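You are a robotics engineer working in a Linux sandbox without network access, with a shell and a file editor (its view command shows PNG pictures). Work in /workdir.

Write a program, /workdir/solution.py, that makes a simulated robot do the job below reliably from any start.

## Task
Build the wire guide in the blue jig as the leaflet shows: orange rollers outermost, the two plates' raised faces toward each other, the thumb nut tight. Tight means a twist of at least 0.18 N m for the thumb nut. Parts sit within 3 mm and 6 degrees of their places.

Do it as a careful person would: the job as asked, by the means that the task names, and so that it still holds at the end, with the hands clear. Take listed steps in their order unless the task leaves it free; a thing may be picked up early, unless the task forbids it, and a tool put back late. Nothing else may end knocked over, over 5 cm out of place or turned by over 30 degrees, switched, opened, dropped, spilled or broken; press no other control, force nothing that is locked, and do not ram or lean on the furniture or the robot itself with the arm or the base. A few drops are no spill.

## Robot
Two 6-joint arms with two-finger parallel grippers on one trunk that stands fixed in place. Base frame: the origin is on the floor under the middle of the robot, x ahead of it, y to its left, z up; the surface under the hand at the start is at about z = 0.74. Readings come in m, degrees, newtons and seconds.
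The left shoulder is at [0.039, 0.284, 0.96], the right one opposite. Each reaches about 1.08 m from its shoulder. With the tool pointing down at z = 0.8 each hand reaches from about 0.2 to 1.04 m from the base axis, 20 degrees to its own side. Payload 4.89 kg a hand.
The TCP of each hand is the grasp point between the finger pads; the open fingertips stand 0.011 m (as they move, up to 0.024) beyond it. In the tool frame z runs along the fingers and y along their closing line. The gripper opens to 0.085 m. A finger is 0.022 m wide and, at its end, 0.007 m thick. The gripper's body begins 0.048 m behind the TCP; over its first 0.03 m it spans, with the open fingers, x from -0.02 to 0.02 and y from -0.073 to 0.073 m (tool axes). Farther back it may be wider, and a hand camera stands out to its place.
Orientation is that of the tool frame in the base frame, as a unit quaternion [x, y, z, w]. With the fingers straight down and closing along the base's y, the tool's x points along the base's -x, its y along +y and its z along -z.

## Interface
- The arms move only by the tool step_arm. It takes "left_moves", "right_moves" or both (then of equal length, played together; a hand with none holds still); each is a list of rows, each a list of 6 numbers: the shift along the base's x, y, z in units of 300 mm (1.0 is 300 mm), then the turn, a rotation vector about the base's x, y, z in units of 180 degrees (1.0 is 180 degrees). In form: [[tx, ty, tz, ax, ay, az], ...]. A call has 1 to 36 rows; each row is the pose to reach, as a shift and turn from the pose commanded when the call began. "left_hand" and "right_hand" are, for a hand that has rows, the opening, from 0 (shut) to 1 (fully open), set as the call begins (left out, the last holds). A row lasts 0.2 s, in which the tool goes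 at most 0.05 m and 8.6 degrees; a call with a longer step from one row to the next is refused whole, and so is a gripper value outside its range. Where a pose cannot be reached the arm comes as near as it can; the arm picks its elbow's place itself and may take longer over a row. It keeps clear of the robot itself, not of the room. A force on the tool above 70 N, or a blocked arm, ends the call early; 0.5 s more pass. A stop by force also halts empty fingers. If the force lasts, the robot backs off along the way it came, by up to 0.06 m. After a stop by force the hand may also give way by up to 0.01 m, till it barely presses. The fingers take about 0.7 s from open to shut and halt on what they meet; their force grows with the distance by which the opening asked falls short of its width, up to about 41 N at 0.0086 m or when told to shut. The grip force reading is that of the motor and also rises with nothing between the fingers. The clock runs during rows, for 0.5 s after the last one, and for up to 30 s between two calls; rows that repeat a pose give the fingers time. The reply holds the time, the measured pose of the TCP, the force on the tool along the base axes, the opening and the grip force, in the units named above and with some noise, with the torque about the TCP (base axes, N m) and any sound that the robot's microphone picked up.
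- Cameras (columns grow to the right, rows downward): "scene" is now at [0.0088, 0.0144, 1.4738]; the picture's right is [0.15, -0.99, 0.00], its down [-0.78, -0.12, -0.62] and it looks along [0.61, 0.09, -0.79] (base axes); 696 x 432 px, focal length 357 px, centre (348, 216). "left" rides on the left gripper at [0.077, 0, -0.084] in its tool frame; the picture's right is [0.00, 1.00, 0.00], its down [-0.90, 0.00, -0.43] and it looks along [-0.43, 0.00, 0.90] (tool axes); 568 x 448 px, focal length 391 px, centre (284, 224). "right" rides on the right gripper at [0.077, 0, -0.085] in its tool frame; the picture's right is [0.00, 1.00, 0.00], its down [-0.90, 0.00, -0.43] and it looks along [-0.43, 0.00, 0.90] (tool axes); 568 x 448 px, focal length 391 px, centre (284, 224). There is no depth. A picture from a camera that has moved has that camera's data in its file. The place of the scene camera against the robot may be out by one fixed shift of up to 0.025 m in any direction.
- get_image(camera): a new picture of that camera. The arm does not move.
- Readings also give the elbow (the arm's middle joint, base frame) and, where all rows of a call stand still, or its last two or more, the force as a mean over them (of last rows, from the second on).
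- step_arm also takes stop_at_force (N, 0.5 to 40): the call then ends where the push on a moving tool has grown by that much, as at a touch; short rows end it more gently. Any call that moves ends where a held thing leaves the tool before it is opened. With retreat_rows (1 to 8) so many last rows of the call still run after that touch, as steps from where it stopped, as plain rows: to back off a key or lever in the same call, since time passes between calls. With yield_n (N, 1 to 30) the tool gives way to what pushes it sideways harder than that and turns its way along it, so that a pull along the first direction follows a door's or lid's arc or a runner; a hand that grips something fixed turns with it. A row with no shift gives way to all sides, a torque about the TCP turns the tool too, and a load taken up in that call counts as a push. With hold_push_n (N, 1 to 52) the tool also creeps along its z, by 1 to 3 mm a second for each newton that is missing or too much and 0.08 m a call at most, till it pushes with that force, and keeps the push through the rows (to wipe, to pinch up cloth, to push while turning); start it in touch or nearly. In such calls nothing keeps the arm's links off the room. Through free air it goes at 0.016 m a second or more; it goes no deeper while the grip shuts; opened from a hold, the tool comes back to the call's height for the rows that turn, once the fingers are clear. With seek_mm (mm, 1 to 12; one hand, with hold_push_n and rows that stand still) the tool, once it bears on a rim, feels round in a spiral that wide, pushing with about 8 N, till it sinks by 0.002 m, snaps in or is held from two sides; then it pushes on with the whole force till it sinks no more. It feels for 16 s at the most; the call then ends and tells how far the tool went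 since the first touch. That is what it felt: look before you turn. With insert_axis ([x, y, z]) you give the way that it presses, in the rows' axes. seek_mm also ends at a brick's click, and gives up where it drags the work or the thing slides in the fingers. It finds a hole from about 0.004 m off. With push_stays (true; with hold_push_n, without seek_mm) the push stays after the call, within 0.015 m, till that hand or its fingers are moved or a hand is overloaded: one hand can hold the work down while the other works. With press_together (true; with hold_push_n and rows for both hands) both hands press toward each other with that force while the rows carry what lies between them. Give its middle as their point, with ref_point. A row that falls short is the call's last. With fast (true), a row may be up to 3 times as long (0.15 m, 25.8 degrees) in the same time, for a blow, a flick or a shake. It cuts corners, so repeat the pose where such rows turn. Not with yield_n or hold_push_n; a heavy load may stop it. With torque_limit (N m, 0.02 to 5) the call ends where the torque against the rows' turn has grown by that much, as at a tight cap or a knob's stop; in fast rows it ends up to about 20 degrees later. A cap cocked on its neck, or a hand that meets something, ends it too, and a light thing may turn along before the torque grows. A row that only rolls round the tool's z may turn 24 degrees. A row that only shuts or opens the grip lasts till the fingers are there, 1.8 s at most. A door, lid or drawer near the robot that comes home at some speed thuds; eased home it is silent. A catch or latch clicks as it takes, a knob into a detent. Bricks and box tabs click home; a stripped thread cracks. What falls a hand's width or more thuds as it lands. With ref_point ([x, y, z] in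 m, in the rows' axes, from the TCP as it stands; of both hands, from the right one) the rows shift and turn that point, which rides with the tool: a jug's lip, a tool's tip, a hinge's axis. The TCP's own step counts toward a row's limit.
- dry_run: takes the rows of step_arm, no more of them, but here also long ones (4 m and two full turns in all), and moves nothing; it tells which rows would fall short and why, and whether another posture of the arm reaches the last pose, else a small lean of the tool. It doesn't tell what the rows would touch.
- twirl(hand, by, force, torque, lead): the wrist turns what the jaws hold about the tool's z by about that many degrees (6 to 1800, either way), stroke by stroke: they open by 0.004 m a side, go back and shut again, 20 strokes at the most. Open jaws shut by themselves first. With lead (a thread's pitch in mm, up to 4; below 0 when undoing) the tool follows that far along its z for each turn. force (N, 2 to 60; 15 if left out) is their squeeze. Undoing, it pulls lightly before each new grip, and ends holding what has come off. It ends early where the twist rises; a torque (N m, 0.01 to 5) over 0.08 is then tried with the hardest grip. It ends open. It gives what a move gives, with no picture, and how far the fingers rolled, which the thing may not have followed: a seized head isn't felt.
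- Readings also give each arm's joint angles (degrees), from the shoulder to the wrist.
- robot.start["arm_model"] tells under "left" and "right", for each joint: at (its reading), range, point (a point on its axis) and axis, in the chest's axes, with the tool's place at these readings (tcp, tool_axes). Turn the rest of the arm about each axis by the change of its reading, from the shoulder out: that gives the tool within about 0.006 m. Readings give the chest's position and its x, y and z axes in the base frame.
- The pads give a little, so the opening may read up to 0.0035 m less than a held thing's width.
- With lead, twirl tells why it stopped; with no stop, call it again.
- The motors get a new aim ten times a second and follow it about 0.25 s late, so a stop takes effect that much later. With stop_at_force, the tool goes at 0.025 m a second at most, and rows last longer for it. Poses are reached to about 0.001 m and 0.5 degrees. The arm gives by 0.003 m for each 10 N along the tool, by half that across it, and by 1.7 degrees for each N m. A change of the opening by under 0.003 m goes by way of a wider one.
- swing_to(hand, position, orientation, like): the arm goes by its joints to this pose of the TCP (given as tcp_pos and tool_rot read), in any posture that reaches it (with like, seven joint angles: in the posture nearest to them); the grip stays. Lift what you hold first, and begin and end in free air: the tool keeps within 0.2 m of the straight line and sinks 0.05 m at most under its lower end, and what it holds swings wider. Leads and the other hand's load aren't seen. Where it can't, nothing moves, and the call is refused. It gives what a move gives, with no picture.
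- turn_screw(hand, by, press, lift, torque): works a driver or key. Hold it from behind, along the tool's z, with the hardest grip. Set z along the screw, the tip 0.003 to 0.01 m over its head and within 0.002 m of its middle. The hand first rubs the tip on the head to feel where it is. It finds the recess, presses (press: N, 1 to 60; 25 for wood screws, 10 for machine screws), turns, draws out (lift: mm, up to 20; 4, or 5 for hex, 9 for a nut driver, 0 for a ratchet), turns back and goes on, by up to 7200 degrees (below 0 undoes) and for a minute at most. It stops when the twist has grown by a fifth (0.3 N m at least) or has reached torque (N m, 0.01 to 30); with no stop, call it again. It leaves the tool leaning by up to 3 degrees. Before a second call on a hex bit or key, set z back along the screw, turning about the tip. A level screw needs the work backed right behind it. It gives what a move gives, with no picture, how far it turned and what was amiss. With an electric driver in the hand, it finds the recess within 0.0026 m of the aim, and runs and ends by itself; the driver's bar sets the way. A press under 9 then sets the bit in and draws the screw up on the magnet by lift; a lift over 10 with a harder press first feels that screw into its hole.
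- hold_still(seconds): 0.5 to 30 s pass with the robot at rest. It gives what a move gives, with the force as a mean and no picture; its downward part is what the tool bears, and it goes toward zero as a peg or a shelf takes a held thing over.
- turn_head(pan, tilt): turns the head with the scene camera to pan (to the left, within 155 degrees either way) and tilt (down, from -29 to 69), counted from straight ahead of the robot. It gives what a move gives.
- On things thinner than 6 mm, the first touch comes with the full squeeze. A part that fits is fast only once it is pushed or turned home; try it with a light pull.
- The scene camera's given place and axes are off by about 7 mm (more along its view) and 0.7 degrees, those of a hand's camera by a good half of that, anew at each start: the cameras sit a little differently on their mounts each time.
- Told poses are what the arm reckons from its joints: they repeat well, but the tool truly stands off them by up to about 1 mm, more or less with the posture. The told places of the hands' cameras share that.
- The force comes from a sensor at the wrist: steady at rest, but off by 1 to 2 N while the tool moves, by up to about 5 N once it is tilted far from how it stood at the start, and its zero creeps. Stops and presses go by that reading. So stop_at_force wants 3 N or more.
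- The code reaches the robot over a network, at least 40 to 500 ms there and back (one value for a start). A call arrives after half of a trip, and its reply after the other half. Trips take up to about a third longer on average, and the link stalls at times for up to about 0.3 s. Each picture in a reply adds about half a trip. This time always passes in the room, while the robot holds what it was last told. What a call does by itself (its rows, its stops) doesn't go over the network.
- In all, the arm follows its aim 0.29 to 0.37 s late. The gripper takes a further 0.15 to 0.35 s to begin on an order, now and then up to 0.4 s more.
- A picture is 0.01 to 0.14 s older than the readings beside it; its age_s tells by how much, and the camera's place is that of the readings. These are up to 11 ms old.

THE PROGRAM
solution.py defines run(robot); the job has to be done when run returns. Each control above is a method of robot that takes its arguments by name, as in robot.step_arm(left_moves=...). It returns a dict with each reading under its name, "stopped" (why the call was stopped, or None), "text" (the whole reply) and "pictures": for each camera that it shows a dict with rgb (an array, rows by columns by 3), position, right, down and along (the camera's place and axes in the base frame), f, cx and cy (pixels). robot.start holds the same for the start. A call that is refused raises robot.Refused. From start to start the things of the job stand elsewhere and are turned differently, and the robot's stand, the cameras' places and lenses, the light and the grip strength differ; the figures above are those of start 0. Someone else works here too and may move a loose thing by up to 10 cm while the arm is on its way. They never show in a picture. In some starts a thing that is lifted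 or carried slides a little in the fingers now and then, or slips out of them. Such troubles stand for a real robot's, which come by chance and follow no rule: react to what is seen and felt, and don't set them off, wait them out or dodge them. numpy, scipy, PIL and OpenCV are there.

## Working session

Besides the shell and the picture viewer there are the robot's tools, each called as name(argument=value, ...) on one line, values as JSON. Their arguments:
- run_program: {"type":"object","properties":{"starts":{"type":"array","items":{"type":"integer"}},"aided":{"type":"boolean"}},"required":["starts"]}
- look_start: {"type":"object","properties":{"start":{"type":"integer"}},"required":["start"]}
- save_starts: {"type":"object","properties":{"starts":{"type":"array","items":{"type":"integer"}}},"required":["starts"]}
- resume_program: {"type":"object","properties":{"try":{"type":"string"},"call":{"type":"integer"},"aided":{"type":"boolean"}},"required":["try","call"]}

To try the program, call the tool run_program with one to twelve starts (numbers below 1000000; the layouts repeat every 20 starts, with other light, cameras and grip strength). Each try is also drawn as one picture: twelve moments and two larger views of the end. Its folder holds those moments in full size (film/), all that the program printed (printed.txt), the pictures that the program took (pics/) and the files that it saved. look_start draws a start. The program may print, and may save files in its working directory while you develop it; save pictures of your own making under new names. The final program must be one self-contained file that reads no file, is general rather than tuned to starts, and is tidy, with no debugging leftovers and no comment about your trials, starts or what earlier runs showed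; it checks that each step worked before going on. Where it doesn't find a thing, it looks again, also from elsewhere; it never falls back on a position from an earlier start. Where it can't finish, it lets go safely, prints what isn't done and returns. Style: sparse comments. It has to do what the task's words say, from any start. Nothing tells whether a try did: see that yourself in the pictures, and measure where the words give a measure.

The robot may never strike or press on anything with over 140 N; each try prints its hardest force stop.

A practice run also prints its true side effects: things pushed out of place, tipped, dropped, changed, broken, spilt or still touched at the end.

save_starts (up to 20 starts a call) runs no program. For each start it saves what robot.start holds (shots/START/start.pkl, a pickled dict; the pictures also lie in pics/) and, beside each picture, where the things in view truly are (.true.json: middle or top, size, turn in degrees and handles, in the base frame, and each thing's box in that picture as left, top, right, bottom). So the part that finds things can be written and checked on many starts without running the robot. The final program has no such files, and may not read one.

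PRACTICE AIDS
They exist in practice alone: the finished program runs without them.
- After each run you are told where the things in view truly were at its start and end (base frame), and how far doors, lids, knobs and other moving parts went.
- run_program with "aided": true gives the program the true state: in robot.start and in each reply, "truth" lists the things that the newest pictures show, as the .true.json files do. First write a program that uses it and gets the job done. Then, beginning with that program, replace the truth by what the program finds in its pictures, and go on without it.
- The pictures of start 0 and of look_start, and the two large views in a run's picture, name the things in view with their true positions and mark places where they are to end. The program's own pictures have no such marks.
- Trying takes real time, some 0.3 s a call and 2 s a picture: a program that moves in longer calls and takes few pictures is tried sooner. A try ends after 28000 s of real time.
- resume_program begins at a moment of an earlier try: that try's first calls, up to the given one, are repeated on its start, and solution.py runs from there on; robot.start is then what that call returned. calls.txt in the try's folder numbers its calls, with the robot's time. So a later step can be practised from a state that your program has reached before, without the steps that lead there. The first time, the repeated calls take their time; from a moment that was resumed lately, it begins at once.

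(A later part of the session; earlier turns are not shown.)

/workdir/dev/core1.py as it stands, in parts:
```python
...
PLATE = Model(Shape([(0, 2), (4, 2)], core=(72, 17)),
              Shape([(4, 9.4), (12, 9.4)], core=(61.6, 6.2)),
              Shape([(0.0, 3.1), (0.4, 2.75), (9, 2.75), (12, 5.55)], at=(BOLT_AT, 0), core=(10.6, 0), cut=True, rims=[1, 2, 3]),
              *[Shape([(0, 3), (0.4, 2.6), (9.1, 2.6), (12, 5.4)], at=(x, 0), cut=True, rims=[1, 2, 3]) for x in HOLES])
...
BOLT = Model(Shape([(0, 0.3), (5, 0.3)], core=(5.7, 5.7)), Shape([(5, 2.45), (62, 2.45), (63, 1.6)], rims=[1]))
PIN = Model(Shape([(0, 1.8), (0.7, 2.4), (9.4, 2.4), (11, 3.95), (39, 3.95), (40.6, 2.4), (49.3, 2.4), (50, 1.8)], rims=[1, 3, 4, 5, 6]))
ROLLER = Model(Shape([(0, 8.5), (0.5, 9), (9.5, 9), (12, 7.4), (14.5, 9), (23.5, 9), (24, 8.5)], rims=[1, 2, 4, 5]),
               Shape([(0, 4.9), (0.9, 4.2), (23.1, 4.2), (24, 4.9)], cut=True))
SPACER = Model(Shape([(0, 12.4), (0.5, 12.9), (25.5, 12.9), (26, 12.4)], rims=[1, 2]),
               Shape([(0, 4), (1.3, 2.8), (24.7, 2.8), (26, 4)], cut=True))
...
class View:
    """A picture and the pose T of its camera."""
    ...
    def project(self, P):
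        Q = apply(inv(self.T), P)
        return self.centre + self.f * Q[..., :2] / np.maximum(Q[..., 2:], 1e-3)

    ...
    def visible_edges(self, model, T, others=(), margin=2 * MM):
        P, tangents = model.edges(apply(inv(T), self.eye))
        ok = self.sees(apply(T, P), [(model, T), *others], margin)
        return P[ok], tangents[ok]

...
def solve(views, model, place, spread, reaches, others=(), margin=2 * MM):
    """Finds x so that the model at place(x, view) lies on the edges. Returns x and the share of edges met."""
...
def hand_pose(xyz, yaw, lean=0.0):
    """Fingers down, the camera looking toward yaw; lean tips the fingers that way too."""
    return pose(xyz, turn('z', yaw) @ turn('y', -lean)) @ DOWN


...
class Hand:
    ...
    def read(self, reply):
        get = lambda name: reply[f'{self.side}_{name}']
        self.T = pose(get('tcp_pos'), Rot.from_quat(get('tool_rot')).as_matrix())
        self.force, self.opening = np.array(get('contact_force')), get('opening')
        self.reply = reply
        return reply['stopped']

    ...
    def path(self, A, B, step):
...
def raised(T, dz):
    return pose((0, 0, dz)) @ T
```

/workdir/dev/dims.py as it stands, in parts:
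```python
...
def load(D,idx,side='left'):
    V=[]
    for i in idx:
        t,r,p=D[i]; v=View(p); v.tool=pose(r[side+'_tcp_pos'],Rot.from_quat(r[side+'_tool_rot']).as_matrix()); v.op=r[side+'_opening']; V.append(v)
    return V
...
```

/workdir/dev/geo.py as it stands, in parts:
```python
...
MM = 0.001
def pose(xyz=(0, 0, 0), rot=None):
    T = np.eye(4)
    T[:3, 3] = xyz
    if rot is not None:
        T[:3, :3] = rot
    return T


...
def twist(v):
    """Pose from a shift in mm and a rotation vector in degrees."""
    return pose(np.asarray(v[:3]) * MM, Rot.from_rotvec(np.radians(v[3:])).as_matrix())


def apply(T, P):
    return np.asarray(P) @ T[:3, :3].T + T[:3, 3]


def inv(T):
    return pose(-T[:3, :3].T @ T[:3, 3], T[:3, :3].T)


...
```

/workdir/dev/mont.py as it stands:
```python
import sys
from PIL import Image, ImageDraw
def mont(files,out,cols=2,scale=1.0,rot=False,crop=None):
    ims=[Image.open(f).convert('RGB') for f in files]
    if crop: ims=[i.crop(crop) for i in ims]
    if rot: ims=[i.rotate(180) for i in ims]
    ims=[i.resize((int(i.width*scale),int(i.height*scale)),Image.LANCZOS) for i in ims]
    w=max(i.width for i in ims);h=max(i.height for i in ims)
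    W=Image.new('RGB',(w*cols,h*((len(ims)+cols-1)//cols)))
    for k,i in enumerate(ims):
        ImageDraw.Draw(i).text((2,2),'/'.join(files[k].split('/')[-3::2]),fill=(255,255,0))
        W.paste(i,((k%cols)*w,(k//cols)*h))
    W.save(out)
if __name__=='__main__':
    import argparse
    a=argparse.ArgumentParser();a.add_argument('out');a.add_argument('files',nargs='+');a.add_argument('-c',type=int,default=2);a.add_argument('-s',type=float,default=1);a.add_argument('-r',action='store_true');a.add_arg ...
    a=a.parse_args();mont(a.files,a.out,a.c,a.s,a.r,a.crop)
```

View /workdir/tmp/m.png

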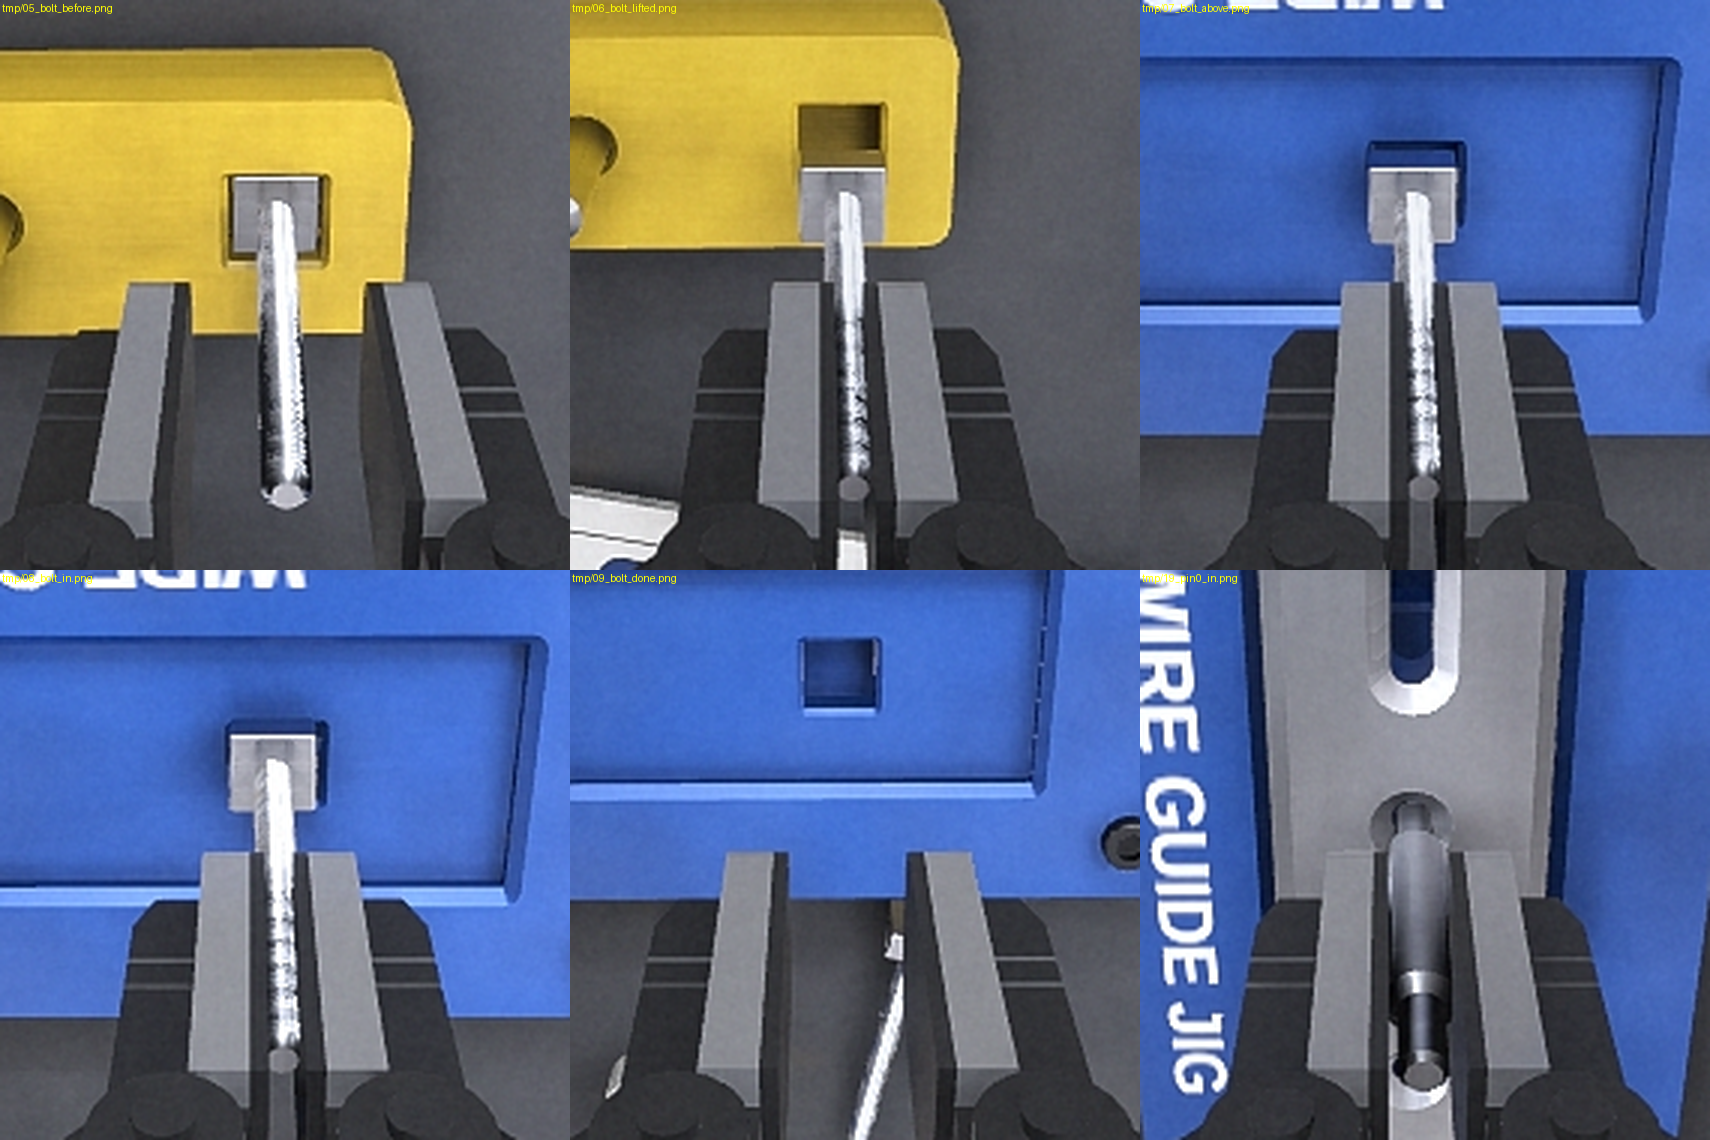

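```bash
cd /workdir; cat > dev/exp2.py <<'E'

def run(robot):
    L = Hand(robot, 'left')
    aim = [L.T.copy()]
    def play(poses, **kw):
        A = aim[0]
        rows = [[*((T[:3, 3] - A[:3, 3]) / 0.3), *(Rot.from_matrix(T[:3, :3] @ A[:3, :3].T).as_rotvec() / np.pi)] for T in poses]
        aim[0] = poses[-1]
        L.read(robot.step_arm(left_moves=np.array(rows).tolist(), **kw))
    def err(tag, G=None):
        G = aim[0] if G is None else G
        print(f"{L.reply['t']:6.1f} {tag:12s}", np.round((L.T[:3, 3] - G[:3, 3]) * 1000, 2), np.round(np.degrees(Rot.from_matrix(L.T[:3, :3] @ G[:3, :3].T).as_rotvec()), 2), L.force, L.reply['stopped'])
    def hold(s):
        L.read(robot.hold_still(seconds=s))
    rng = np.random.default_rng(0)
    for k in range(5):
        G = hand_pose((0.66 + rng.uniform(-.1, .1), 0.13 + rng.uniform(-.1, .1), 0.86), rng.uniform(-90, 0))
        play(L.path(aim[0], G, 0.04)); err('move')
        if k == 0: print(L.reply['text'])
        hold(0.5); err('hold .5'); hold(2); err('hold 2')
        play([G]); err('zero row'); play([G] * 5); err('zero rows')
        G2 = raised(G, -0.02)
        play(L.path(G, G2, 0.004)); err('down 20'); hold(1); err('hold 1')
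        for j in range(3):
            E = G2 @ inv(L.T)
            C = pose(aim[0][:3, 3] + G2[:3, 3] - L.T[:3, 3], E[:3, :3] @ aim[0][:3, :3])
            play([C]); err('corrected', G2)
        play([raised(aim[0], -0.003)]); err('down 3', raised(G2, -0.003))
        play([raised(aim[0], -0.002), raised(aim[0], -0.004), raised(aim[0], -0.006)]); err('down 6', raised(G2, -0.009))
        print('   aim - goal', np.round((aim[0][:3, 3] - raised(G2, -0.009)[:3, 3]) * 1000, 2))
E
cat dev/geo.py dev/core1.py dev/exp2.py > solution.py
```

```text
(no output)
```

run_program(starts=[0], aided=true)

```text
start 0: the program ran to its end; ended at 86 s after 60 calls; force stops 0; side effects: none; picture: runs/005_start0/film.png
truly, at the start (base frame, m): square head bolt middle [0.741, -0.061, 0.783], turned -82.0 degrees; rail plate middle [0.48, 0.072, 0.746], turned -39.0 degrees; rail plate middle [0.68, 0.378, 0.746], turned -86.0 degrees; axle pin middle [0.746, -0.101, 0.769], turned -82.0 degrees; orange roller middle [0.631, -0.194, 0.752], turned 94.0 degrees; white roller middle [0.611, 0.244, 0.752], turned 40.0 degrees; axle pin middle [0.758, -0.18, 0.769], turned -82.0 degrees; white roller middle [0.762, 0.13, 0.752], turned -55.0 degrees; axle pin middle [0.764, -0.219, 0.769], turned -82.0 degrees; orange roller middle [0.795, 0.059, 0.752], turned 30.0 degrees; spacer middle [0.552, -0.173, 0.753], turned -125.0 degrees; thumb nut middle [0.831, -0.184, 0.748], turned -77.0 degrees; leaflet middle [0.94, 0.086, 0.873], turned -94.0 degrees; axle stand middle [0.752, -0.14, 0.75], turned -82.0 degrees
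truly, at the end (base frame, m): square head bolt middle [0.741, -0.061, 0.783], turned -82.0 degrees; rail plate middle [0.48, 0.072, 0.746], turned -39.0 degrees; rail plate middle [0.68, 0.378, 0.746], turned -86.0 degrees; axle pin middle [0.746, -0.101, 0.769], turned -82.0 degrees; orange roller middle [0.631, -0.194, 0.752], turned 94.0 degrees; axle pin middle [0.752, -0.14, 0.769], turned -82.0 degrees; white roller middle [0.611, 0.244, 0.752], turned 40.0 degrees; axle pin middle [0.758, -0.18, 0.769], turned -82.0 degrees; white roller middle [0.762, 0.13, 0.752], turned -55.0 degrees; axle pin middle [0.764, -0.219, 0.769], turned -82.0 degrees; orange roller middle [0.795, 0.059, 0.752], turned 30.0 degrees; spacer middle [0.552, -0.173, 0.753], turned -125.0 degrees; thumb nut middle [0.831, -0.184, 0.748], turned -77.0 degrees; axle stand middle [0.752, -0.14, 0.75], turned -82.0 degrees; leaflet middle [0.94, 0.086, 0.873], turned -94.0 degrees
 -0.4 ] [ 0.17 -0.19 -0.04] [ 0.3 -0.7  0.5] None
  48.0 corrected    [-0.23  0.2  -0.4 ] [-0.43  0.16 -0.04] [0.  0.  1.3] None
  48.9 corrected    [ 0.87 -0.5   0.4 ] [ 0.12  0.32 -0.04] [-0.1  0.   0.4] None
  49.8 corrected    [-0.43  0.6   0.8 ] [ 0.17 -0.19 -0.04] [ 0.  -0.6  0.7] None
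  50.8 down 3       [-0.43  0.7   0.5 ] [ 0.17 -0.19 -0.04] [0.5 0.3 0.7] None
  52.1 down 6       [-0.43  0.6   0.2 ] [ 0.17 -0.19 -0.04] [ 0.  -0.2  0.7] None
   aim - goal [-0.32  0.2   0.4 ]
  54.2 move         [-0.71 -0.27 -0.2 ] [ 0.16  0.   -0.25] [ 0.3 -0.7 -0.5] None
  55.3 hold .5      [-0.81 -0.17 -0.3 ] [ 0.08 -0.08 -0.08] [ 0.1 -0.4 -0.4] None
  57.8 hold 2       [-0.81 -0.17 -0.3 ] [ 0.08 -0.08 -0.08] [ 0.1 -0.2 -0.4] None
  58.8 zero row     [-0.81 -0.17 -0.3 ] [ 0.08 -0.08 -0.08] [ 0.3 -0.4 -0.8] None
  60.5 zero rows    [-0.81 -0.17 -0.3 ] [ 0.08 -0.08 -0.08] [ 0.3  0.2 -0.3] None
  62.4 down 20      [-0.61  0.03 -0.3 ] [ 0.08 -0.08 -0.08] [-0.2  0.1  1.5] None
  64.0 hold 1       [-0.71  0.03 -0.3 ] [ 0.08 -0.08 -0.08] [ 0.  -0.4  1.4] None
  64.9 corrected    [ 0.29  0.03 -0.2 ] [ 0.08 -0.08 -0.08] [-0.2 -0.1  1.4] None
  65.8 corrected    [ 0.29 -0.07 -0.2 ] [ 0.08 -0.08 -0.08] [-0.3 -0.4  1.4] None
  66.7 corrected    [0.29 0.13 0.9 ] [-0.41  0.24  0.24] [ 0.3 -0.2  1. ] None
  67.6 down 3       [0.59 0.13 0.8 ] [-0.32  0.16  0.24] [0.3 0.  0.7] None
  69.0 down 6       [ 0.39 -0.07  0.3 ] [-0.32  0.16  0.24] [ 0.1 -0.5  0.2] None
   aim - goal [0.14 0.01 0.7 ]
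  71.5 move         [-0.38  0.48 -0.6 ] [ 0.14  0.09 -0.27] [-0.3 -0.5  0.5] None
  72.5 hold .5      [-0.18  0.68 -0.4 ] [ 0.11 -0.02 -0.38] [-0.3 -0.2  0. ] None
  75.1 hold 2       [-0.28  0.68 -0.4 ] [ 0.11 -0.02 -0.38] [ 0.5 -0.4  0.1] None
  76.0 zero row     [-0.28  0.68 -0.4 ] [ 0.11 -0.02 -0.38] [ 0.5 -0.2  0. ] None
  77.7 zero rows    [-0.28  0.68 -0.4 ] [ 0.11 -0.02 -0.38] [ 0.1 -0.6  0.4] None
  79.7 down 20      [-0.28  0.48 -0.6 ] [ 0.11 -0.02 -0.38] [0.6 0.  1.2] None
  81.2 hold 1       [-0.28  0.38 -0.4 ] [ 0.11 -0.02 -0.38] [0.7 0.1 1. ] None
  82.1 corrected    [-0.18 -0.62 -0.4 ] [ 0.11 -0.02  0.21] [0.8 0.1 0.5] None
  83.1 corrected    [0.42 0.78 0.7 ] [ 0.11 -0.02  0.21] [ 0.1 -0.2  0.7] None
  84.0 corrected    [-0.28 -0.72 -0.3 ] [-0.5  -0.13  0.09] [-0.2 -0.3  0.2] None
  85.0 down 3       [-0.18 -0.72 -0.4 ] [-0.47 -0.02  0.09] [ 0.  -0.1  0.7] None
  86.3 down 6       [-0.28 -0.52 -0.7 ] [-0.47 -0.02  0.09] [ 0.5 -0.5  0.7] None
   aim - goal [ 0.04 -0.55  0.1 ]
```

```bash
cd /workdir; head -70 runs/005_start0/printed.txt
```

```text
   3.1 move         [-0.29 -0.16 -0.2 ] [ 0.24  0.09 -0.28] [0.  0.3 0. ] None
t: 3.1
left_tcp_pos: [0.6871, 0.0838, 0.8598]
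left_tool_rot: [0.686, 0.728, 0.001, -0.002]
left_contact_force: [0.0, 0.3, 0.0]
left_moment: [-0.04, 0.03, 0.01]
left_opening: 0.0853
left_gripper_force: 0.0
left_joint angles: [17.4, 37.6, 0.0, 82.1, 119.6, 90.2, -69.2]
left_elbow: [0.3059, 0.336, 1.2968]
right_tcp_pos: [0.5388, -0.3256, 1.0032]
right_tool_rot: [0.0, 1.0, 0.0, 0.0]
right_contact_force: [-0.2, 0.1, 0.5]
right_moment: [-0.03, 0.0, 0.01]
right_opening: 0.0853
right_gripper_force: 0.1
right_joint angles: [-4.8, 0.4, 0.0, 110.5, 110.9, 90.0, -4.8]
right_elbow: [0.064, -0.4129, 1.3851]
left joints allow a turn about the tool's z of: [100.0, -240.0]
chest position: [-0.0001, -0.0, 0.9602]
chest axes: [[1.0, 0.0, 0.0001], [0.0, 1.0, 0.0], [-0.0001, 0.0, 1.0]]
head pan, tilt: [8.6, 51.7]
   4.2 hold .5      [-0.19 -0.16 -0.2 ] [ 0.24  0.09 -0.2 ] [ 0.3  0.1 -0.1] None
   6.8 hold 2       [-0.19 -0.16 -0.2 ] [ 0.24  0.09 -0.2 ] [ 0.4 -0.1 -0.4] None
   7.7 zero row     [-0.19 -0.16 -0.2 ] [ 0.24  0.09 -0.2 ] [ 0.2 -0.1 -0.1] None
   9.4 zero rows    [-0.19 -0.16 -0.2 ] [ 0.24  0.09 -0.2 ] [ 0.  -0.3 -0.2] None
  11.3 down 20      [ 0.01 -0.26 -0.6 ] [ 0.24  0.09 -0.2 ] [-0.2 -0.4  0.7] None
  12.9 hold 1       [-0.09 -0.26 -0.5 ] [ 0.24  0.09 -0.2 ] [-0.1 -0.4  0.6] None
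  13.8 corrected    [-0.09 -0.16  0.6 ] [-0.32 -0.01 -0.2 ] [-0.1 -0.5  0.2] None
  14.7 corrected    [ 0.01 -0.16 -0.3 ] [0.08 0.08 0.28] [ 0.1 -0.1  0.1] None
  15.6 corrected    [-0.09 -0.26 -0.4 ] [0.24 0.09 0.28] [ 0.2 -0.2  0. ] None
  16.6 down 3       [-0.19  0.84 -0.2 ] [0.24 0.09 0.28] [-0.1 -0.4  1.1] None
  17.9 down 6       [-0.29  0.44  0.1 ] [0.24 0.09 0.28] [-0.3 -0.6  1. ] None
   aim - goal [0.18 0.57 0.2 ]
  20.8 move         [-0.11 -0.15 -0.1 ] [-0.01 -0.11 -0.06] [-0.1 -0.5  0.6] None
  21.9 hold .5      [-0.21 -0.45 -0.3 ] [ 0.    0.   -0.17] [-0.1 -0.6  0.7] None
  24.4 hold 2       [-0.21 -0.45 -0.3 ] [ 0.    0.   -0.17] [ 0.  -0.3  0.8] None
  25.4 zero row     [-0.21 -0.45 -0.3 ] [ 0.    0.   -0.17] [-0.2 -0.1  0.7] None
  27.1 zero rows    [-0.21 -0.45 -0.3 ] [ 0.    0.   -0.17] [ 0.3 -0.2  0.6] None
  29.0 down 20      [-0.11 -0.25  0.1 ] [ 0.    0.   -0.17] [ 0.6 -0.3  1. ] None
  30.6 hold 1       [-0.11 -0.35  0.2 ] [ 0.    0.   -0.17] [ 0.5 -0.3  1.1] None
  31.5 corrected    [-0.11 -0.25  0.2 ] [ 0.    0.   -0.17] [ 0.4 -0.3  1.3] None
  32.4 corrected    [-0.41  0.65 -0.8 ] [0.  0.  0.4] [ 0.5 -0.2  0.5] None
  33.4 corrected    [ 0.79 -0.15  0.1 ] [ 0.    0.   -0.17] [ 0.  -0.1  0.7] None
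  34.3 down 3       [ 0.69 -0.15  0.  ] [ 0.    0.   -0.17] [ 0.3 -0.2  0.7] None
  35.6 down 6       [ 0.59 -0.15  0.  ] [ 0.    0.   -0.17] [ 0.4 -0.2  0.7] None
   aim - goal [ 0.62 -0.04  0.4 ]
  37.3 move         [ 0.37  0.2  -0.2 ] [ 0.21 -0.08 -0.15] [-0.5 -1.   0.2] None
  38.4 hold .5      [0.17 0.2  0.  ] [ 0.17 -0.19 -0.04] [-0.6 -1.1  0.5] None
  40.9 hold 2       [0.17 0.3  0.  ] [ 0.17 -0.19 -0.04] [-0.7 -0.9  0.4] None
  41.9 zero row     [0.17 0.3  0.  ] [ 0.17 -0.19 -0.04] [-0.6 -0.6  0.7] None
  43.6 zero rows    [0.17 0.3  0.  ] [ 0.17 -0.19 -0.04] [-0.6 -0.7  0.5] None
  45.5 down 20      [-0.43  0.   -0.5 ] [ 0.17 -0.19 -0.04] [ 0.7 -0.2  0.3] None
  47.1 hold 1       [-0.33  0.1  -0.4 ] [ 0.17 -0.19 -0.04] [ 0.3 -0.7  0.5] None
  48.0 corrected    [-0.23  0.2  -0.4 ] [-0.43  0.16 -0.04] [0.  0.  1.3] None
  48.9 corrected    [ 0.87 -0.5   0.4 ] [ 0.12  0.32 -0.04] [-0.1  0.   0.4] None
  49.8 corrected    [-0.43  0.6   0.8 ] [ 0.17 -0.19 -0.04] [ 0.  -0.6  0.7] None
  50.8 down 3       [-0.43  0.7   0.5 ] [ 0.17 -0.19 -0.04] [0.5 0.3 0.7] None
  52.1 down 6       [-0.43  0.6   0.2 ] [ 0.17 -0.19 -0.04] [ 0.  -0.2  0.7] None
   aim - goal [-0.32  0.2   0.4 ]
  54.2 move         [-0.71 -0.27 -0.2 ] [ 0.16  0.   -0.25] [ 0.3 -0.7 -0.5] None
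  55.3 hold .5      [-0.81 -0.17 -0.3 ] [ 0.08 -0.08 -0.08] [ 0.1 -0.4 -0.4] None
  57.8 hold 2       [-0.81 -0.17 -0.3 ] [ 0.08 -0.08 -0.08] [ 0.1 -0.2 -0.4] None
  58.8 zero row     [-0.81 -0.17 -0.3 ] [ 0.08 -0.08 -0.08] [ 0.3 -0.4 -0.8] None
  60.5 zero rows    [-0.81 -0.17 -0.3 ] [ 0.08 -0.08 -0.08] [ 0.3  0.2 -0.3] None
  62.4 down 20      [-0.61  0.03 -0.3 ] [ 0.08 -0.08 -0.08] [-0.2  0.1  1.5] None
  64.0 hold 1       [-0.71  0.03 -0.3 ] [ 0.08 -0.08 -0.08] [ 0.  -0.4  1.4] None
  64.9 corrected    [ 0.29  0.03 -0.2 ] [ 0.08 -0.08 -0.08] [-0.2 -0.1  1.4] None
  65.8 corrected    [ 0.29 -0.07 -0.2 ] [ 0.08 -0.08 -0.08] [-0.3 -0.4  1.4] None
  66.7 corrected    [0.29 0.13 0.9 ] [-0.41  0.24  0.24] [ 0.3 -0.2  1. ] None
```

```bash
cd /workdir; ls shots/0/pics; python3 dev/mont.py tmp/m.png shots/{0,3,5,8,11,17}/pics/*scene.png -c 2 -s 1.2;  python3 dev/mont.py tmp/m2.png shots/{0,1,2,3,4,5,6,7,8,9,10,11}/pics/*left.png -c 4 -s 0.8 -r; grep -h -o "stopped in row.*" runs/004_start0/printed.txt | head -3; grep -i -A12 "dry" runs/00[23]*/printed.txt | head -40; grep -n "dry" runs/*/solution.py | head
```

```text
000_left.json
000_left.png
000_left.true.json
000_right.json
000_right.png
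000_right.true.json
000_scene.json
000_scene.png
000_scene.true.json
stopped in row 7 (left hand): the force on the tool changed by as much as was asked; the commanded pose now lies on the row's line, as far along as the tool got ["stopped in row 7 (left hand): the force on the tool changed by as much as was asked; the commanded pose now lies on the row's line, as far along as the tool got"]
stopped in row 9 (left hand): the force on the tool changed by as much as was asked; the commanded pose now lies on the row's line, as far along as the tool got ["stopped in row 9 (left hand): the force on the tool changed by as much as was asked; the commanded pose now lies on the row's line, as far along as the tool got"]
stopped in row 8 (left hand): the force on the tool changed by as much as was asked; the commanded pose now lies on the row's line, as far along as the tool got ["stopped in row 8 (left hand): the force on the tool changed by as much as was asked; the commanded pose now lies on the row's line, as far along as the tool got"]
```

View /workdir/tmp/m.png

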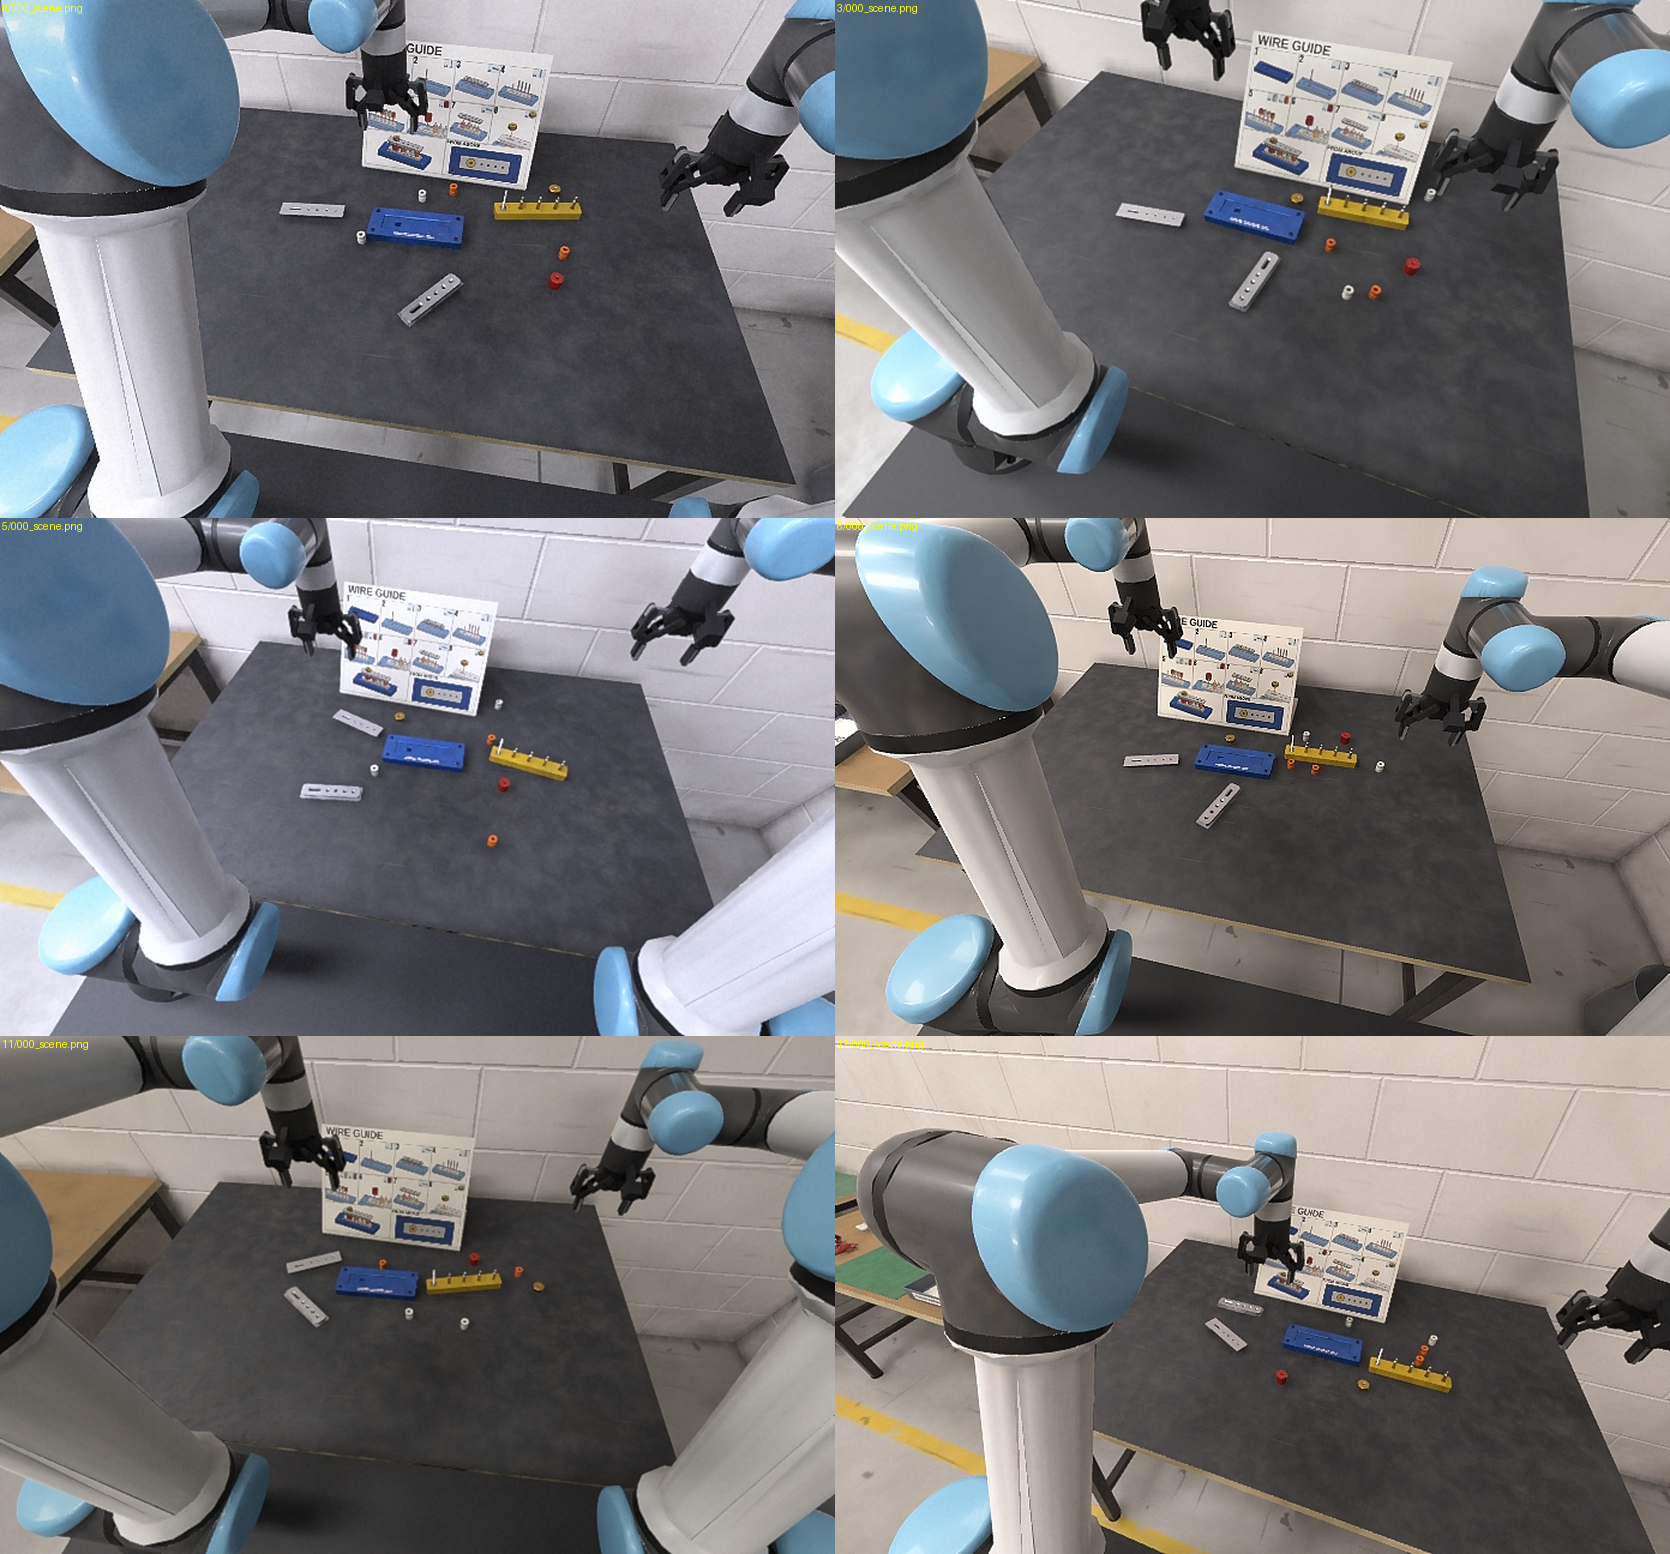

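View /workdir/tmp/m2.png

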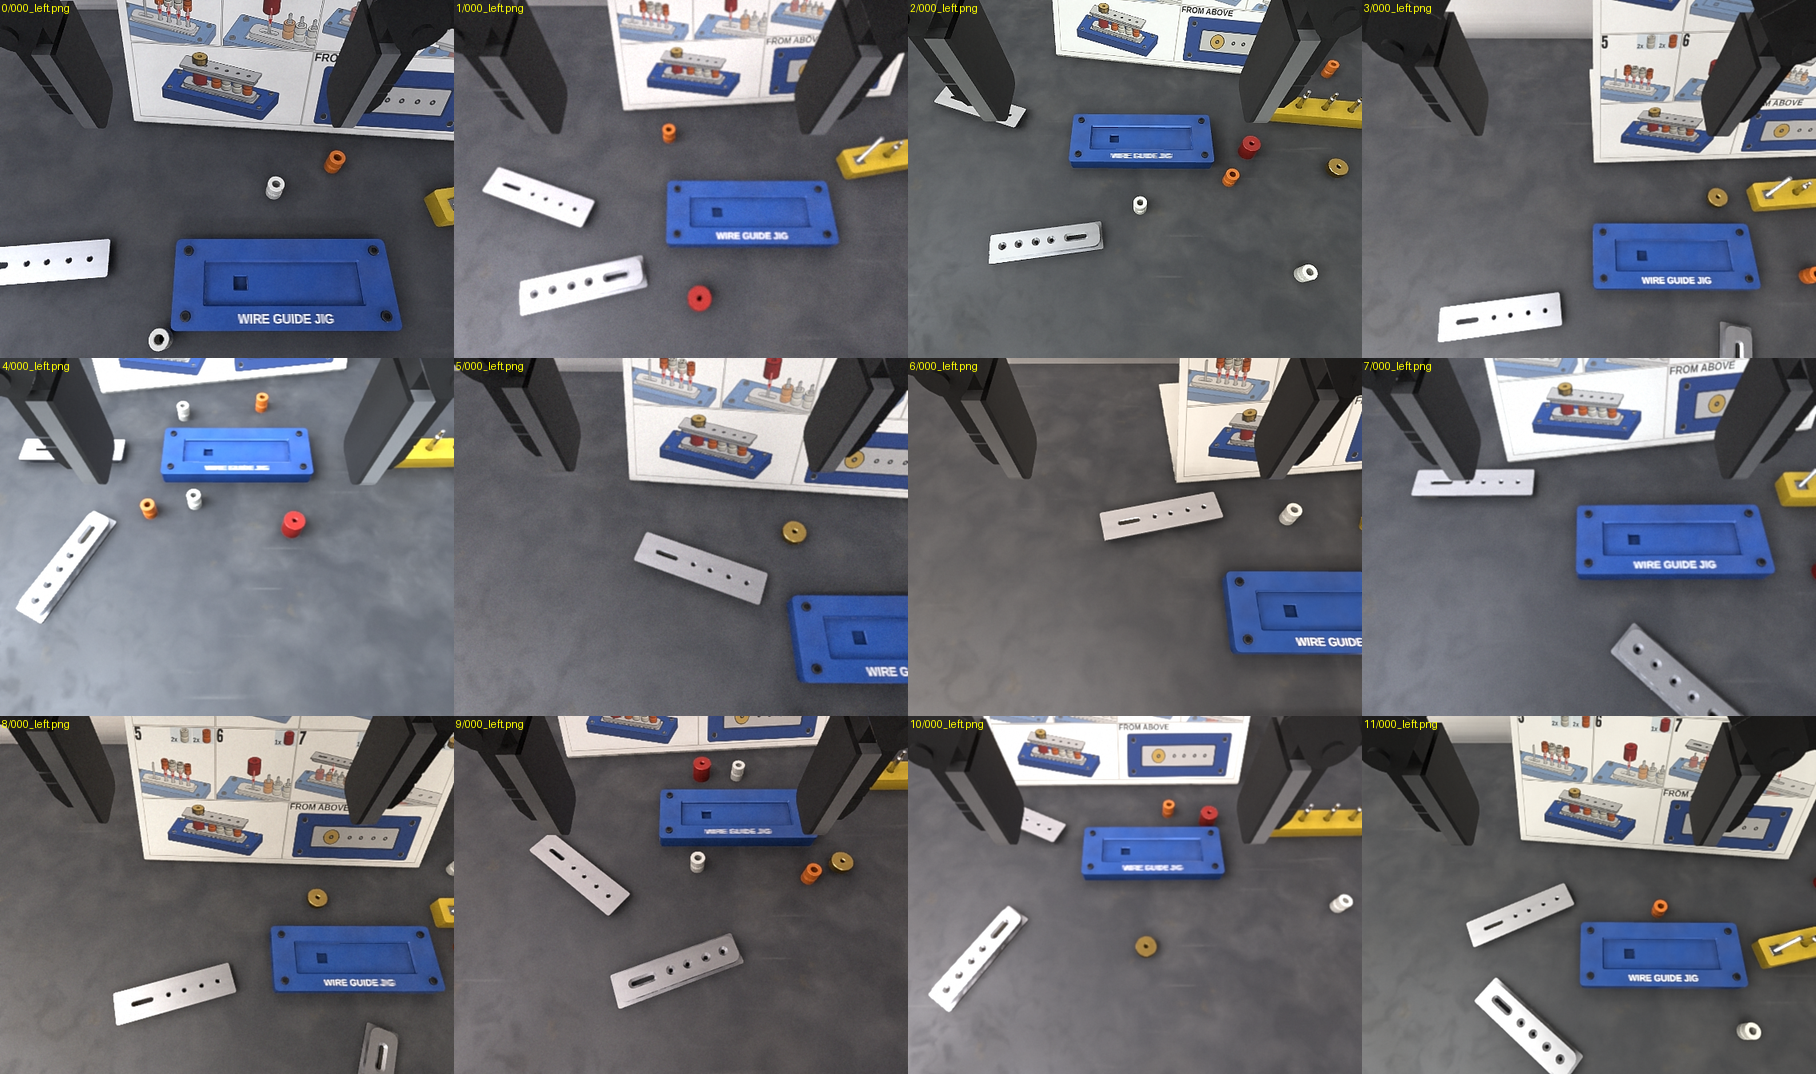

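```bash
cd /workdir; cat > tmp/t1.py <<'E'
exec(open('dev/geo.py').read()); exec(open('dev/core1.py').read())
import pickle, time
L=pickle.load(open('runs/004_start0/log.pkl','rb'))
M=dict(bolt=BOLT,plat=PLATE,pin0=PIN,pin1=PIN,pin2=PIN,pin3=PIN,roll=ROLLER,spac=SPACER)
tiles=[]
for l in L:
    if 'held' not in l or l['tag'][:4] not in M: continue
    v=View(l['pic'],l['tool']@l['mount']); v.tool,v.opening=l['tool'],l['opening']
    m=M[l['tag'][:4]]; H=l['held'].copy()
    if 'before' not in l['tag']: H[1,3]=0
    T=l['tool']@H
    t0=time.time()
    out=[]
    for spread in ([2,1,3,0.5,3,1],[2,1,3,0,0,0],[0,1,3,0,0,0]):
        x,share=solve([v],m,lambda x,view:l['tool']@twist(x)@H,spread,(6,5,4,3,2,2,1.5),margin=0.3*MM)
        out.append(f"{x.round(1)} {share:.2f}")
        if len(out)==1: T2=l['tool']@twist(x)@H
    print(f"{l['tag']:16s}",*out,f'{time.time()-t0:.2f}')
    if 'above' in l['tag']:
        P,_=v.visible_edges(m,T2,margin=0.3*MM); uv=v.project(apply(T2,P))
        im=cv2.resize(v.rgb,None,fx=3,fy=3,interpolation=cv2.INTER_CUBIC)
        for u in uv: cv2.circle(im,tuple(np.round((u+0.5)*3-0.5).astype(int)),1,(0,255,0),-1)
        tiles.append(im[600:1140,690:1080])
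while len(tiles)%4: tiles.append(tiles[0]*0)
cv2.imwrite('tmp/m.png',np.vstack([np.hstack(tiles[k:k+4]) for k in range(0,len(tiles),4)])[...,::-1])
E
python3 tmp/t1.py
```

```text
bolt before      [-2.6  0.   3.7 -0.2  0.7  0. ] 0.86 [-1.3  0.1  2.3  0.   0.   0. ] 0.83 [0.  0.  0.7 0.  0.  0. ] 0.80 0.09
bolt lifted      [ 1.1  0.1 -0.7  0.   0.4  0.1] 0.85 [0.7 0.1 0.5 0.  0.  0. ] 0.81 [0.  0.1 1.7 0.  0.  0. ] 0.84 0.08
bolt above       [-0.1  0.8  0.7  0.8  1.2  0.1] 0.78 [1.1 0.  0.6 0.  0.  0. ] 0.88 [0.  0.1 2.2 0.  0.  0. ] 0.77 0.08
bolt in          [ 0.4  0.1  0.6 -0.1 -1.   0.2] 0.74 [-1.6  0.2  2.1  0.   0.   0. ] 0.78 [0.  0.2 0.2 0.  0.  0. ] 0.67 0.08
plate1 before    [-0.  -0.1  0.   0.1  0.  -0. ] 0.96 [-0.  -0.1  0.   0.   0.   0. ] 0.96 [ 0.  -0.1 -0.   0.   0.   0. ] 0.95 0.55
plate1 lifted    [-0.   0.1  0.1  0.   0.1  0.2] 0.94 [-0.   0.2  0.1  0.   0.   0. ] 0.95 [0.  0.2 0.1 0.  0.  0. ] 0.94 0.54
plate1 above     [-0.   0.1  0.1  0.   0.1  0.2] 0.91 [-0.   0.2  0.1  0.   0.   0. ] 0.90 [0.  0.2 0.1 0.  0.  0. ] 0.90 0.54
plate1 in        [-0.   0.1  0.  -0.   0.1  0.2] 0.89 [-0.   0.2  0.   0.   0.   0. ] 0.87 [0.  0.2 0.  0.  0.  0. ] 0.87 0.52
pin0 before      [ 1.7 -0.2 -1.5  0.  -3.   0. ] 0.85 [ 0.6 -0.2 -0.4  0.   0.   0. ] 0.76 [ 0.  -0.1  0.4  0.   0.   0. ] 0.75 0.08
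pin0 lifted      [ 0.5  0.3 -0.1  0.3 -0.2  0. ] 0.80 [0.2 0.2 0.3 0.  0.  0. ] 0.80 [0.  0.2 0.6 0.  0.  0. ] 0.79 0.07
pin0 above       [0.3 0.3 0.2 0.1 0.  0. ] 0.76 [0.2 0.3 0.3 0.  0.  0. ] 0.75 [0.  0.3 0.5 0.  0.  0. ] 0.75 0.07
pin0 in          [ 0.3  0.3  0.2 -0.1 -0.2 -0. ] 0.84 [0.  0.3 0.5 0.  0.  0. ] 0.80 [0.  0.3 0.5 0.  0.  0. ] 0.82 0.07
pin1 before      [ 1.   0.1 -0.5 -0.  -2.7 -0. ] 0.82 [0.  0.2 0.5 0.  0.  0. ] 0.73 [0.  0.2 0.5 0.  0.  0. ] 0.72 0.07
pin1 lifted      [ 0.4  0.2 -0.   0.2 -0.3 -0. ] 0.84 [0.1 0.1 0.4 0.  0.  0. ] 0.84 [0.  0.1 0.5 0.  0.  0. ] 0.84 0.07
pin1 above       [-0.4  0.2  0.8 -0.8  1.   0. ] 0.78 [ 0.9  0.1 -0.5  0.   0.   0. ] 0.73 [0.  0.2 0.5 0.  0.  0. ] 0.70 0.08
pin1 in          [ 0.3  0.1  0.1 -0.2  0.9  0. ] 0.73 [ 1.   0.1 -0.7  0.   0.   0. ] 0.73 [0.  0.2 0.5 0.  0.  0. ] 0.71 0.08
pin2 before      [ 1.   0.6 -0.6  0.  -5.2 -0. ] 0.73 [-0.6  0.7  1.3  0.   0.   0. ] 0.70 [0.  0.6 0.5 0.  0.  0. ] 0.72 0.08
pin2 lifted      [-0.3  0.1  0.8 -0.1  0.4  0.2] 0.85 [0.2 0.2 0.1 0.  0.  0. ] 0.81 [0.  0.2 0.5 0.  0.  0. ] 0.83 0.08
pin2 above       [ 0.1  0.1  0.4 -0.1 -1.1  0.1] 0.82 [-0.5  0.1  1.2  0.   0.   0. ] 0.78 [0.  0.1 0.5 0.  0.  0. ] 0.74 0.07
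pin2 in          [-0.2  0.1  0.8  0.4 -0.8 -0.5] 0.66 [-1.   0.1  1.8  0.   0.   0. ] 0.65 [0.  0.1 0.5 0.  0.  0. ] 0.52 0.08
pin3 before      [ 1.7  0.3 -1.3 -0.1 -5.8  0.1] 0.73 [ 0.6  0.3 -0.1  0.   0.   0. ] 0.68 [0.  0.3 0.6 0.  0.  0. ] 0.70 0.08
pin3 lifted      [-0.1  0.1  0.5 -0.1  0.2  0.1] 0.86 [0.2 0.1 0.1 0.  0.  0. ] 0.85 [0.  0.1 0.5 0.  0.  0. ] 0.85 0.08
pin3 above       [-0.3  0.1  0.9 -0.   0.2  0. ] 0.74 [0.  0.1 0.6 0.  0.  0. ] 0.76 [0.  0.1 0.6 0.  0.  0. ] 0.76 0.08
pin3 in          [-0.2  0.1  0.9  0.4  0.4 -0.4] 0.69 [-0.1  0.   0.7  0.   0.   0. ] 0.60 [0.  0.  0.6 0.  0.  0. ] 0.55 0.08
roller0 before   [-0.2  0.3 -0.1  0.1  0.1 -0. ] 0.87 [-0.2  0.3 -0.2  0.   0.   0. ] 0.87 [ 0.   0.3 -0.4  0.   0.   0. ] 0.87 0.14
roller0 lifted   [-0.3  0.2 -0.   0.2  0.2 -0. ] 0.87 [-0.2  0.1 -0.1  0.   0.   0. ] 0.86 [ 0.   0.1 -0.4  0.   0.   0. ] 0.87 0.13
roller0 above    [-0.5  0.2  0.2  0.   0.1 -0. ] 0.92 [-0.4  0.2  0.2  0.   0.   0. ] 0.92 [ 0.   0.2 -0.4  0.   0.   0. ] 0.92 0.13
roller0 in       [-0.7  0.2  0.6  0.1  0.  -0. ] 0.79 [-0.7  0.2  0.6  0.   0.   0. ] 0.78 [ 0.   0.2 -0.4  0.   0.   0. ] 0.77 0.13
roller1 before   [ 1.1  0.7 -1.6 -0.2 -0.8  0. ] 0.37 [ 0.4  0.9 -0.9  0.   0.   0. ] 0.34 [ 0.   1.  -0.2  0.   0.   0. ] 0.36 0.13
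roller1 lifted   [-0.7 -0.5  1.1  0.2  1.9  0. ] 0.62 [-0.1 -0.6  1.2  0.   0.   0. ] 0.64 [ 0.  -0.6  1.1  0.   0.   0. ] 0.63 0.13
roller1 above    [-1.4 -0.5  2.4  0.4  0.9  0. ] 0.65 [-1.1 -0.7  2.5  0.   0.   0. ] 0.58 [ 0.  -0.6  0.9  0.   0.   0. ] 0.61 0.13
roller1 in       [-1.7 -0.5  3.   0.5  0.9  0. ] 0.67 [-1.4 -0.6  2.9  0.   0.   0. ] 0.62 [ 0.  -0.5  1.   0.   0.   0. ] 0.61 0.13
roller2 before   [ 0.2 -0.  -0.   0.1 -0.   0. ] 0.90 [ 0.2 -0.   0.   0.   0.   0. ] 0.92 [ 0.  -0.   0.3  0.   0.   0. ] 0.91 0.13
roller2 lifted   [-0.3  0.1 -0.3 -0.  -0.2  0. ] 0.91 [-0.3  0.1 -0.2  0.   0.   0. ] 0.89 [ 0.   0.1 -0.6  0.   0.   0. ] 0.88 0.13
roller2 above    [-0.4  0.1 -0.   0.  -0.1  0. ] 0.88 [-0.5  0.1 -0.   0.   0.   0. ] 0.88 [ 0.   0.1 -0.6  0.   0.   0. ] 0.84 0.13
roller2 in       [-0.5  0.1 -0.3  0.1  1.6 -0. ] 0.65 [-0.8  0.1  0.4  0.   0.   0. ] 0.70 [ 0.   0.  -0.7  0.   0.   0. ] 0.67 0.13
roller3 before   [ 0.  -0.  -0.3  0.1 -0.1  0. ] 0.90 [-0.  -0.  -0.2  0.   0.   0. ] 0.90 [ 0.  -0.  -0.3  0.   0.   0. ] 0.89 0.13
roller3 lifted   [ 0.1  0.  -0.4 -0.1  0.3  0. ] 0.85 [ 0.2  0.  -0.5  0.   0.   0. ] 0.85 [ 0.   0.  -0.2  0.   0.   0. ] 0.85 0.13
roller3 above    [-0.5  0.   0.4 -0.1  0.6  0. ] 0.88 [-0.2  0.   0.   0.   0.   0. ] 0.88 [ 0.   0.  -0.2  0.   0.   0. ] 0.88 0.13
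roller3 in       [-0.8  0.1  0.4  0.   2.  -0. ] 0.59 [-1.1  0.1  1.2  0.   0.   0. ] 0.65 [ 0.   0.1 -0.3  0.   0.   0. ] 0.57 0.13
spacer before    [ 0.4  0.3 -0.4  0.  -0.2 -0. ] 0.94 [ 0.4  0.3 -0.3  0.   0.   0. ] 0.94 [0.  0.3 0.2 0.  0.  0. ] 0.96 0.09
spacer lifted    [ 0.2  0.1  0.  -0.1 -0.1 -0. ] 0.94 [0.2 0.1 0.  0.  0.  0. ] 0.94 [0.  0.1 0.2 0.  0.  0. ] 0.95 0.09
spacer above     [-0.1  0.1  0.4 -0.2  0.  -0. ] 0.91 [-0.1  0.2  0.4  0.   0.   0. ] 0.91 [0.  0.1 0.2 0.  0.  0. ] 0.91 0.09
spacer in        [-1.1  0.1  1.  -0.4  1.7  0. ] 0.89 [0.1 0.2 0.1 0.  0.  0. ] 0.93 [0.  0.2 0.2 0.  0.  0. ] 0.94 0.09
plate2 before    [-0.2  0.3 -0.4 -0.2  0.1  0.1] 0.97 [-0.2  0.4 -0.3  0.   0.   0. ] 0.97 [ 0.   0.4 -0.5  0.   0.   0. ] 0.89 0.48
plate2 lifted    [ 0.   0.1 -0.2 -0.2  0.1  0. ] 0.96 [ 0.   0.2 -0.1  0.   0.   0. ] 0.95 [ 0.   0.2 -0.1  0.   0.   0. ] 0.95 0.49
plate2 above     [ 0.1  0.1 -0.2 -0.3  0.1  0.1] 0.95 [ 0.1  0.2 -0.2  0.   0.   0. ] 0.95 [ 0.   0.2 -0.1  0.   0.   0. ] 0.94 0.52
plate2 in        [ 0.4  0.1 -0.7 -0.1  0.1  0. ] 0.86 [ 0.4  0.2 -0.6  0.   0.   0. ] 0.88 [ 0.   0.2 -0.3  0.   0.   0. ] 0.90 0.52
```

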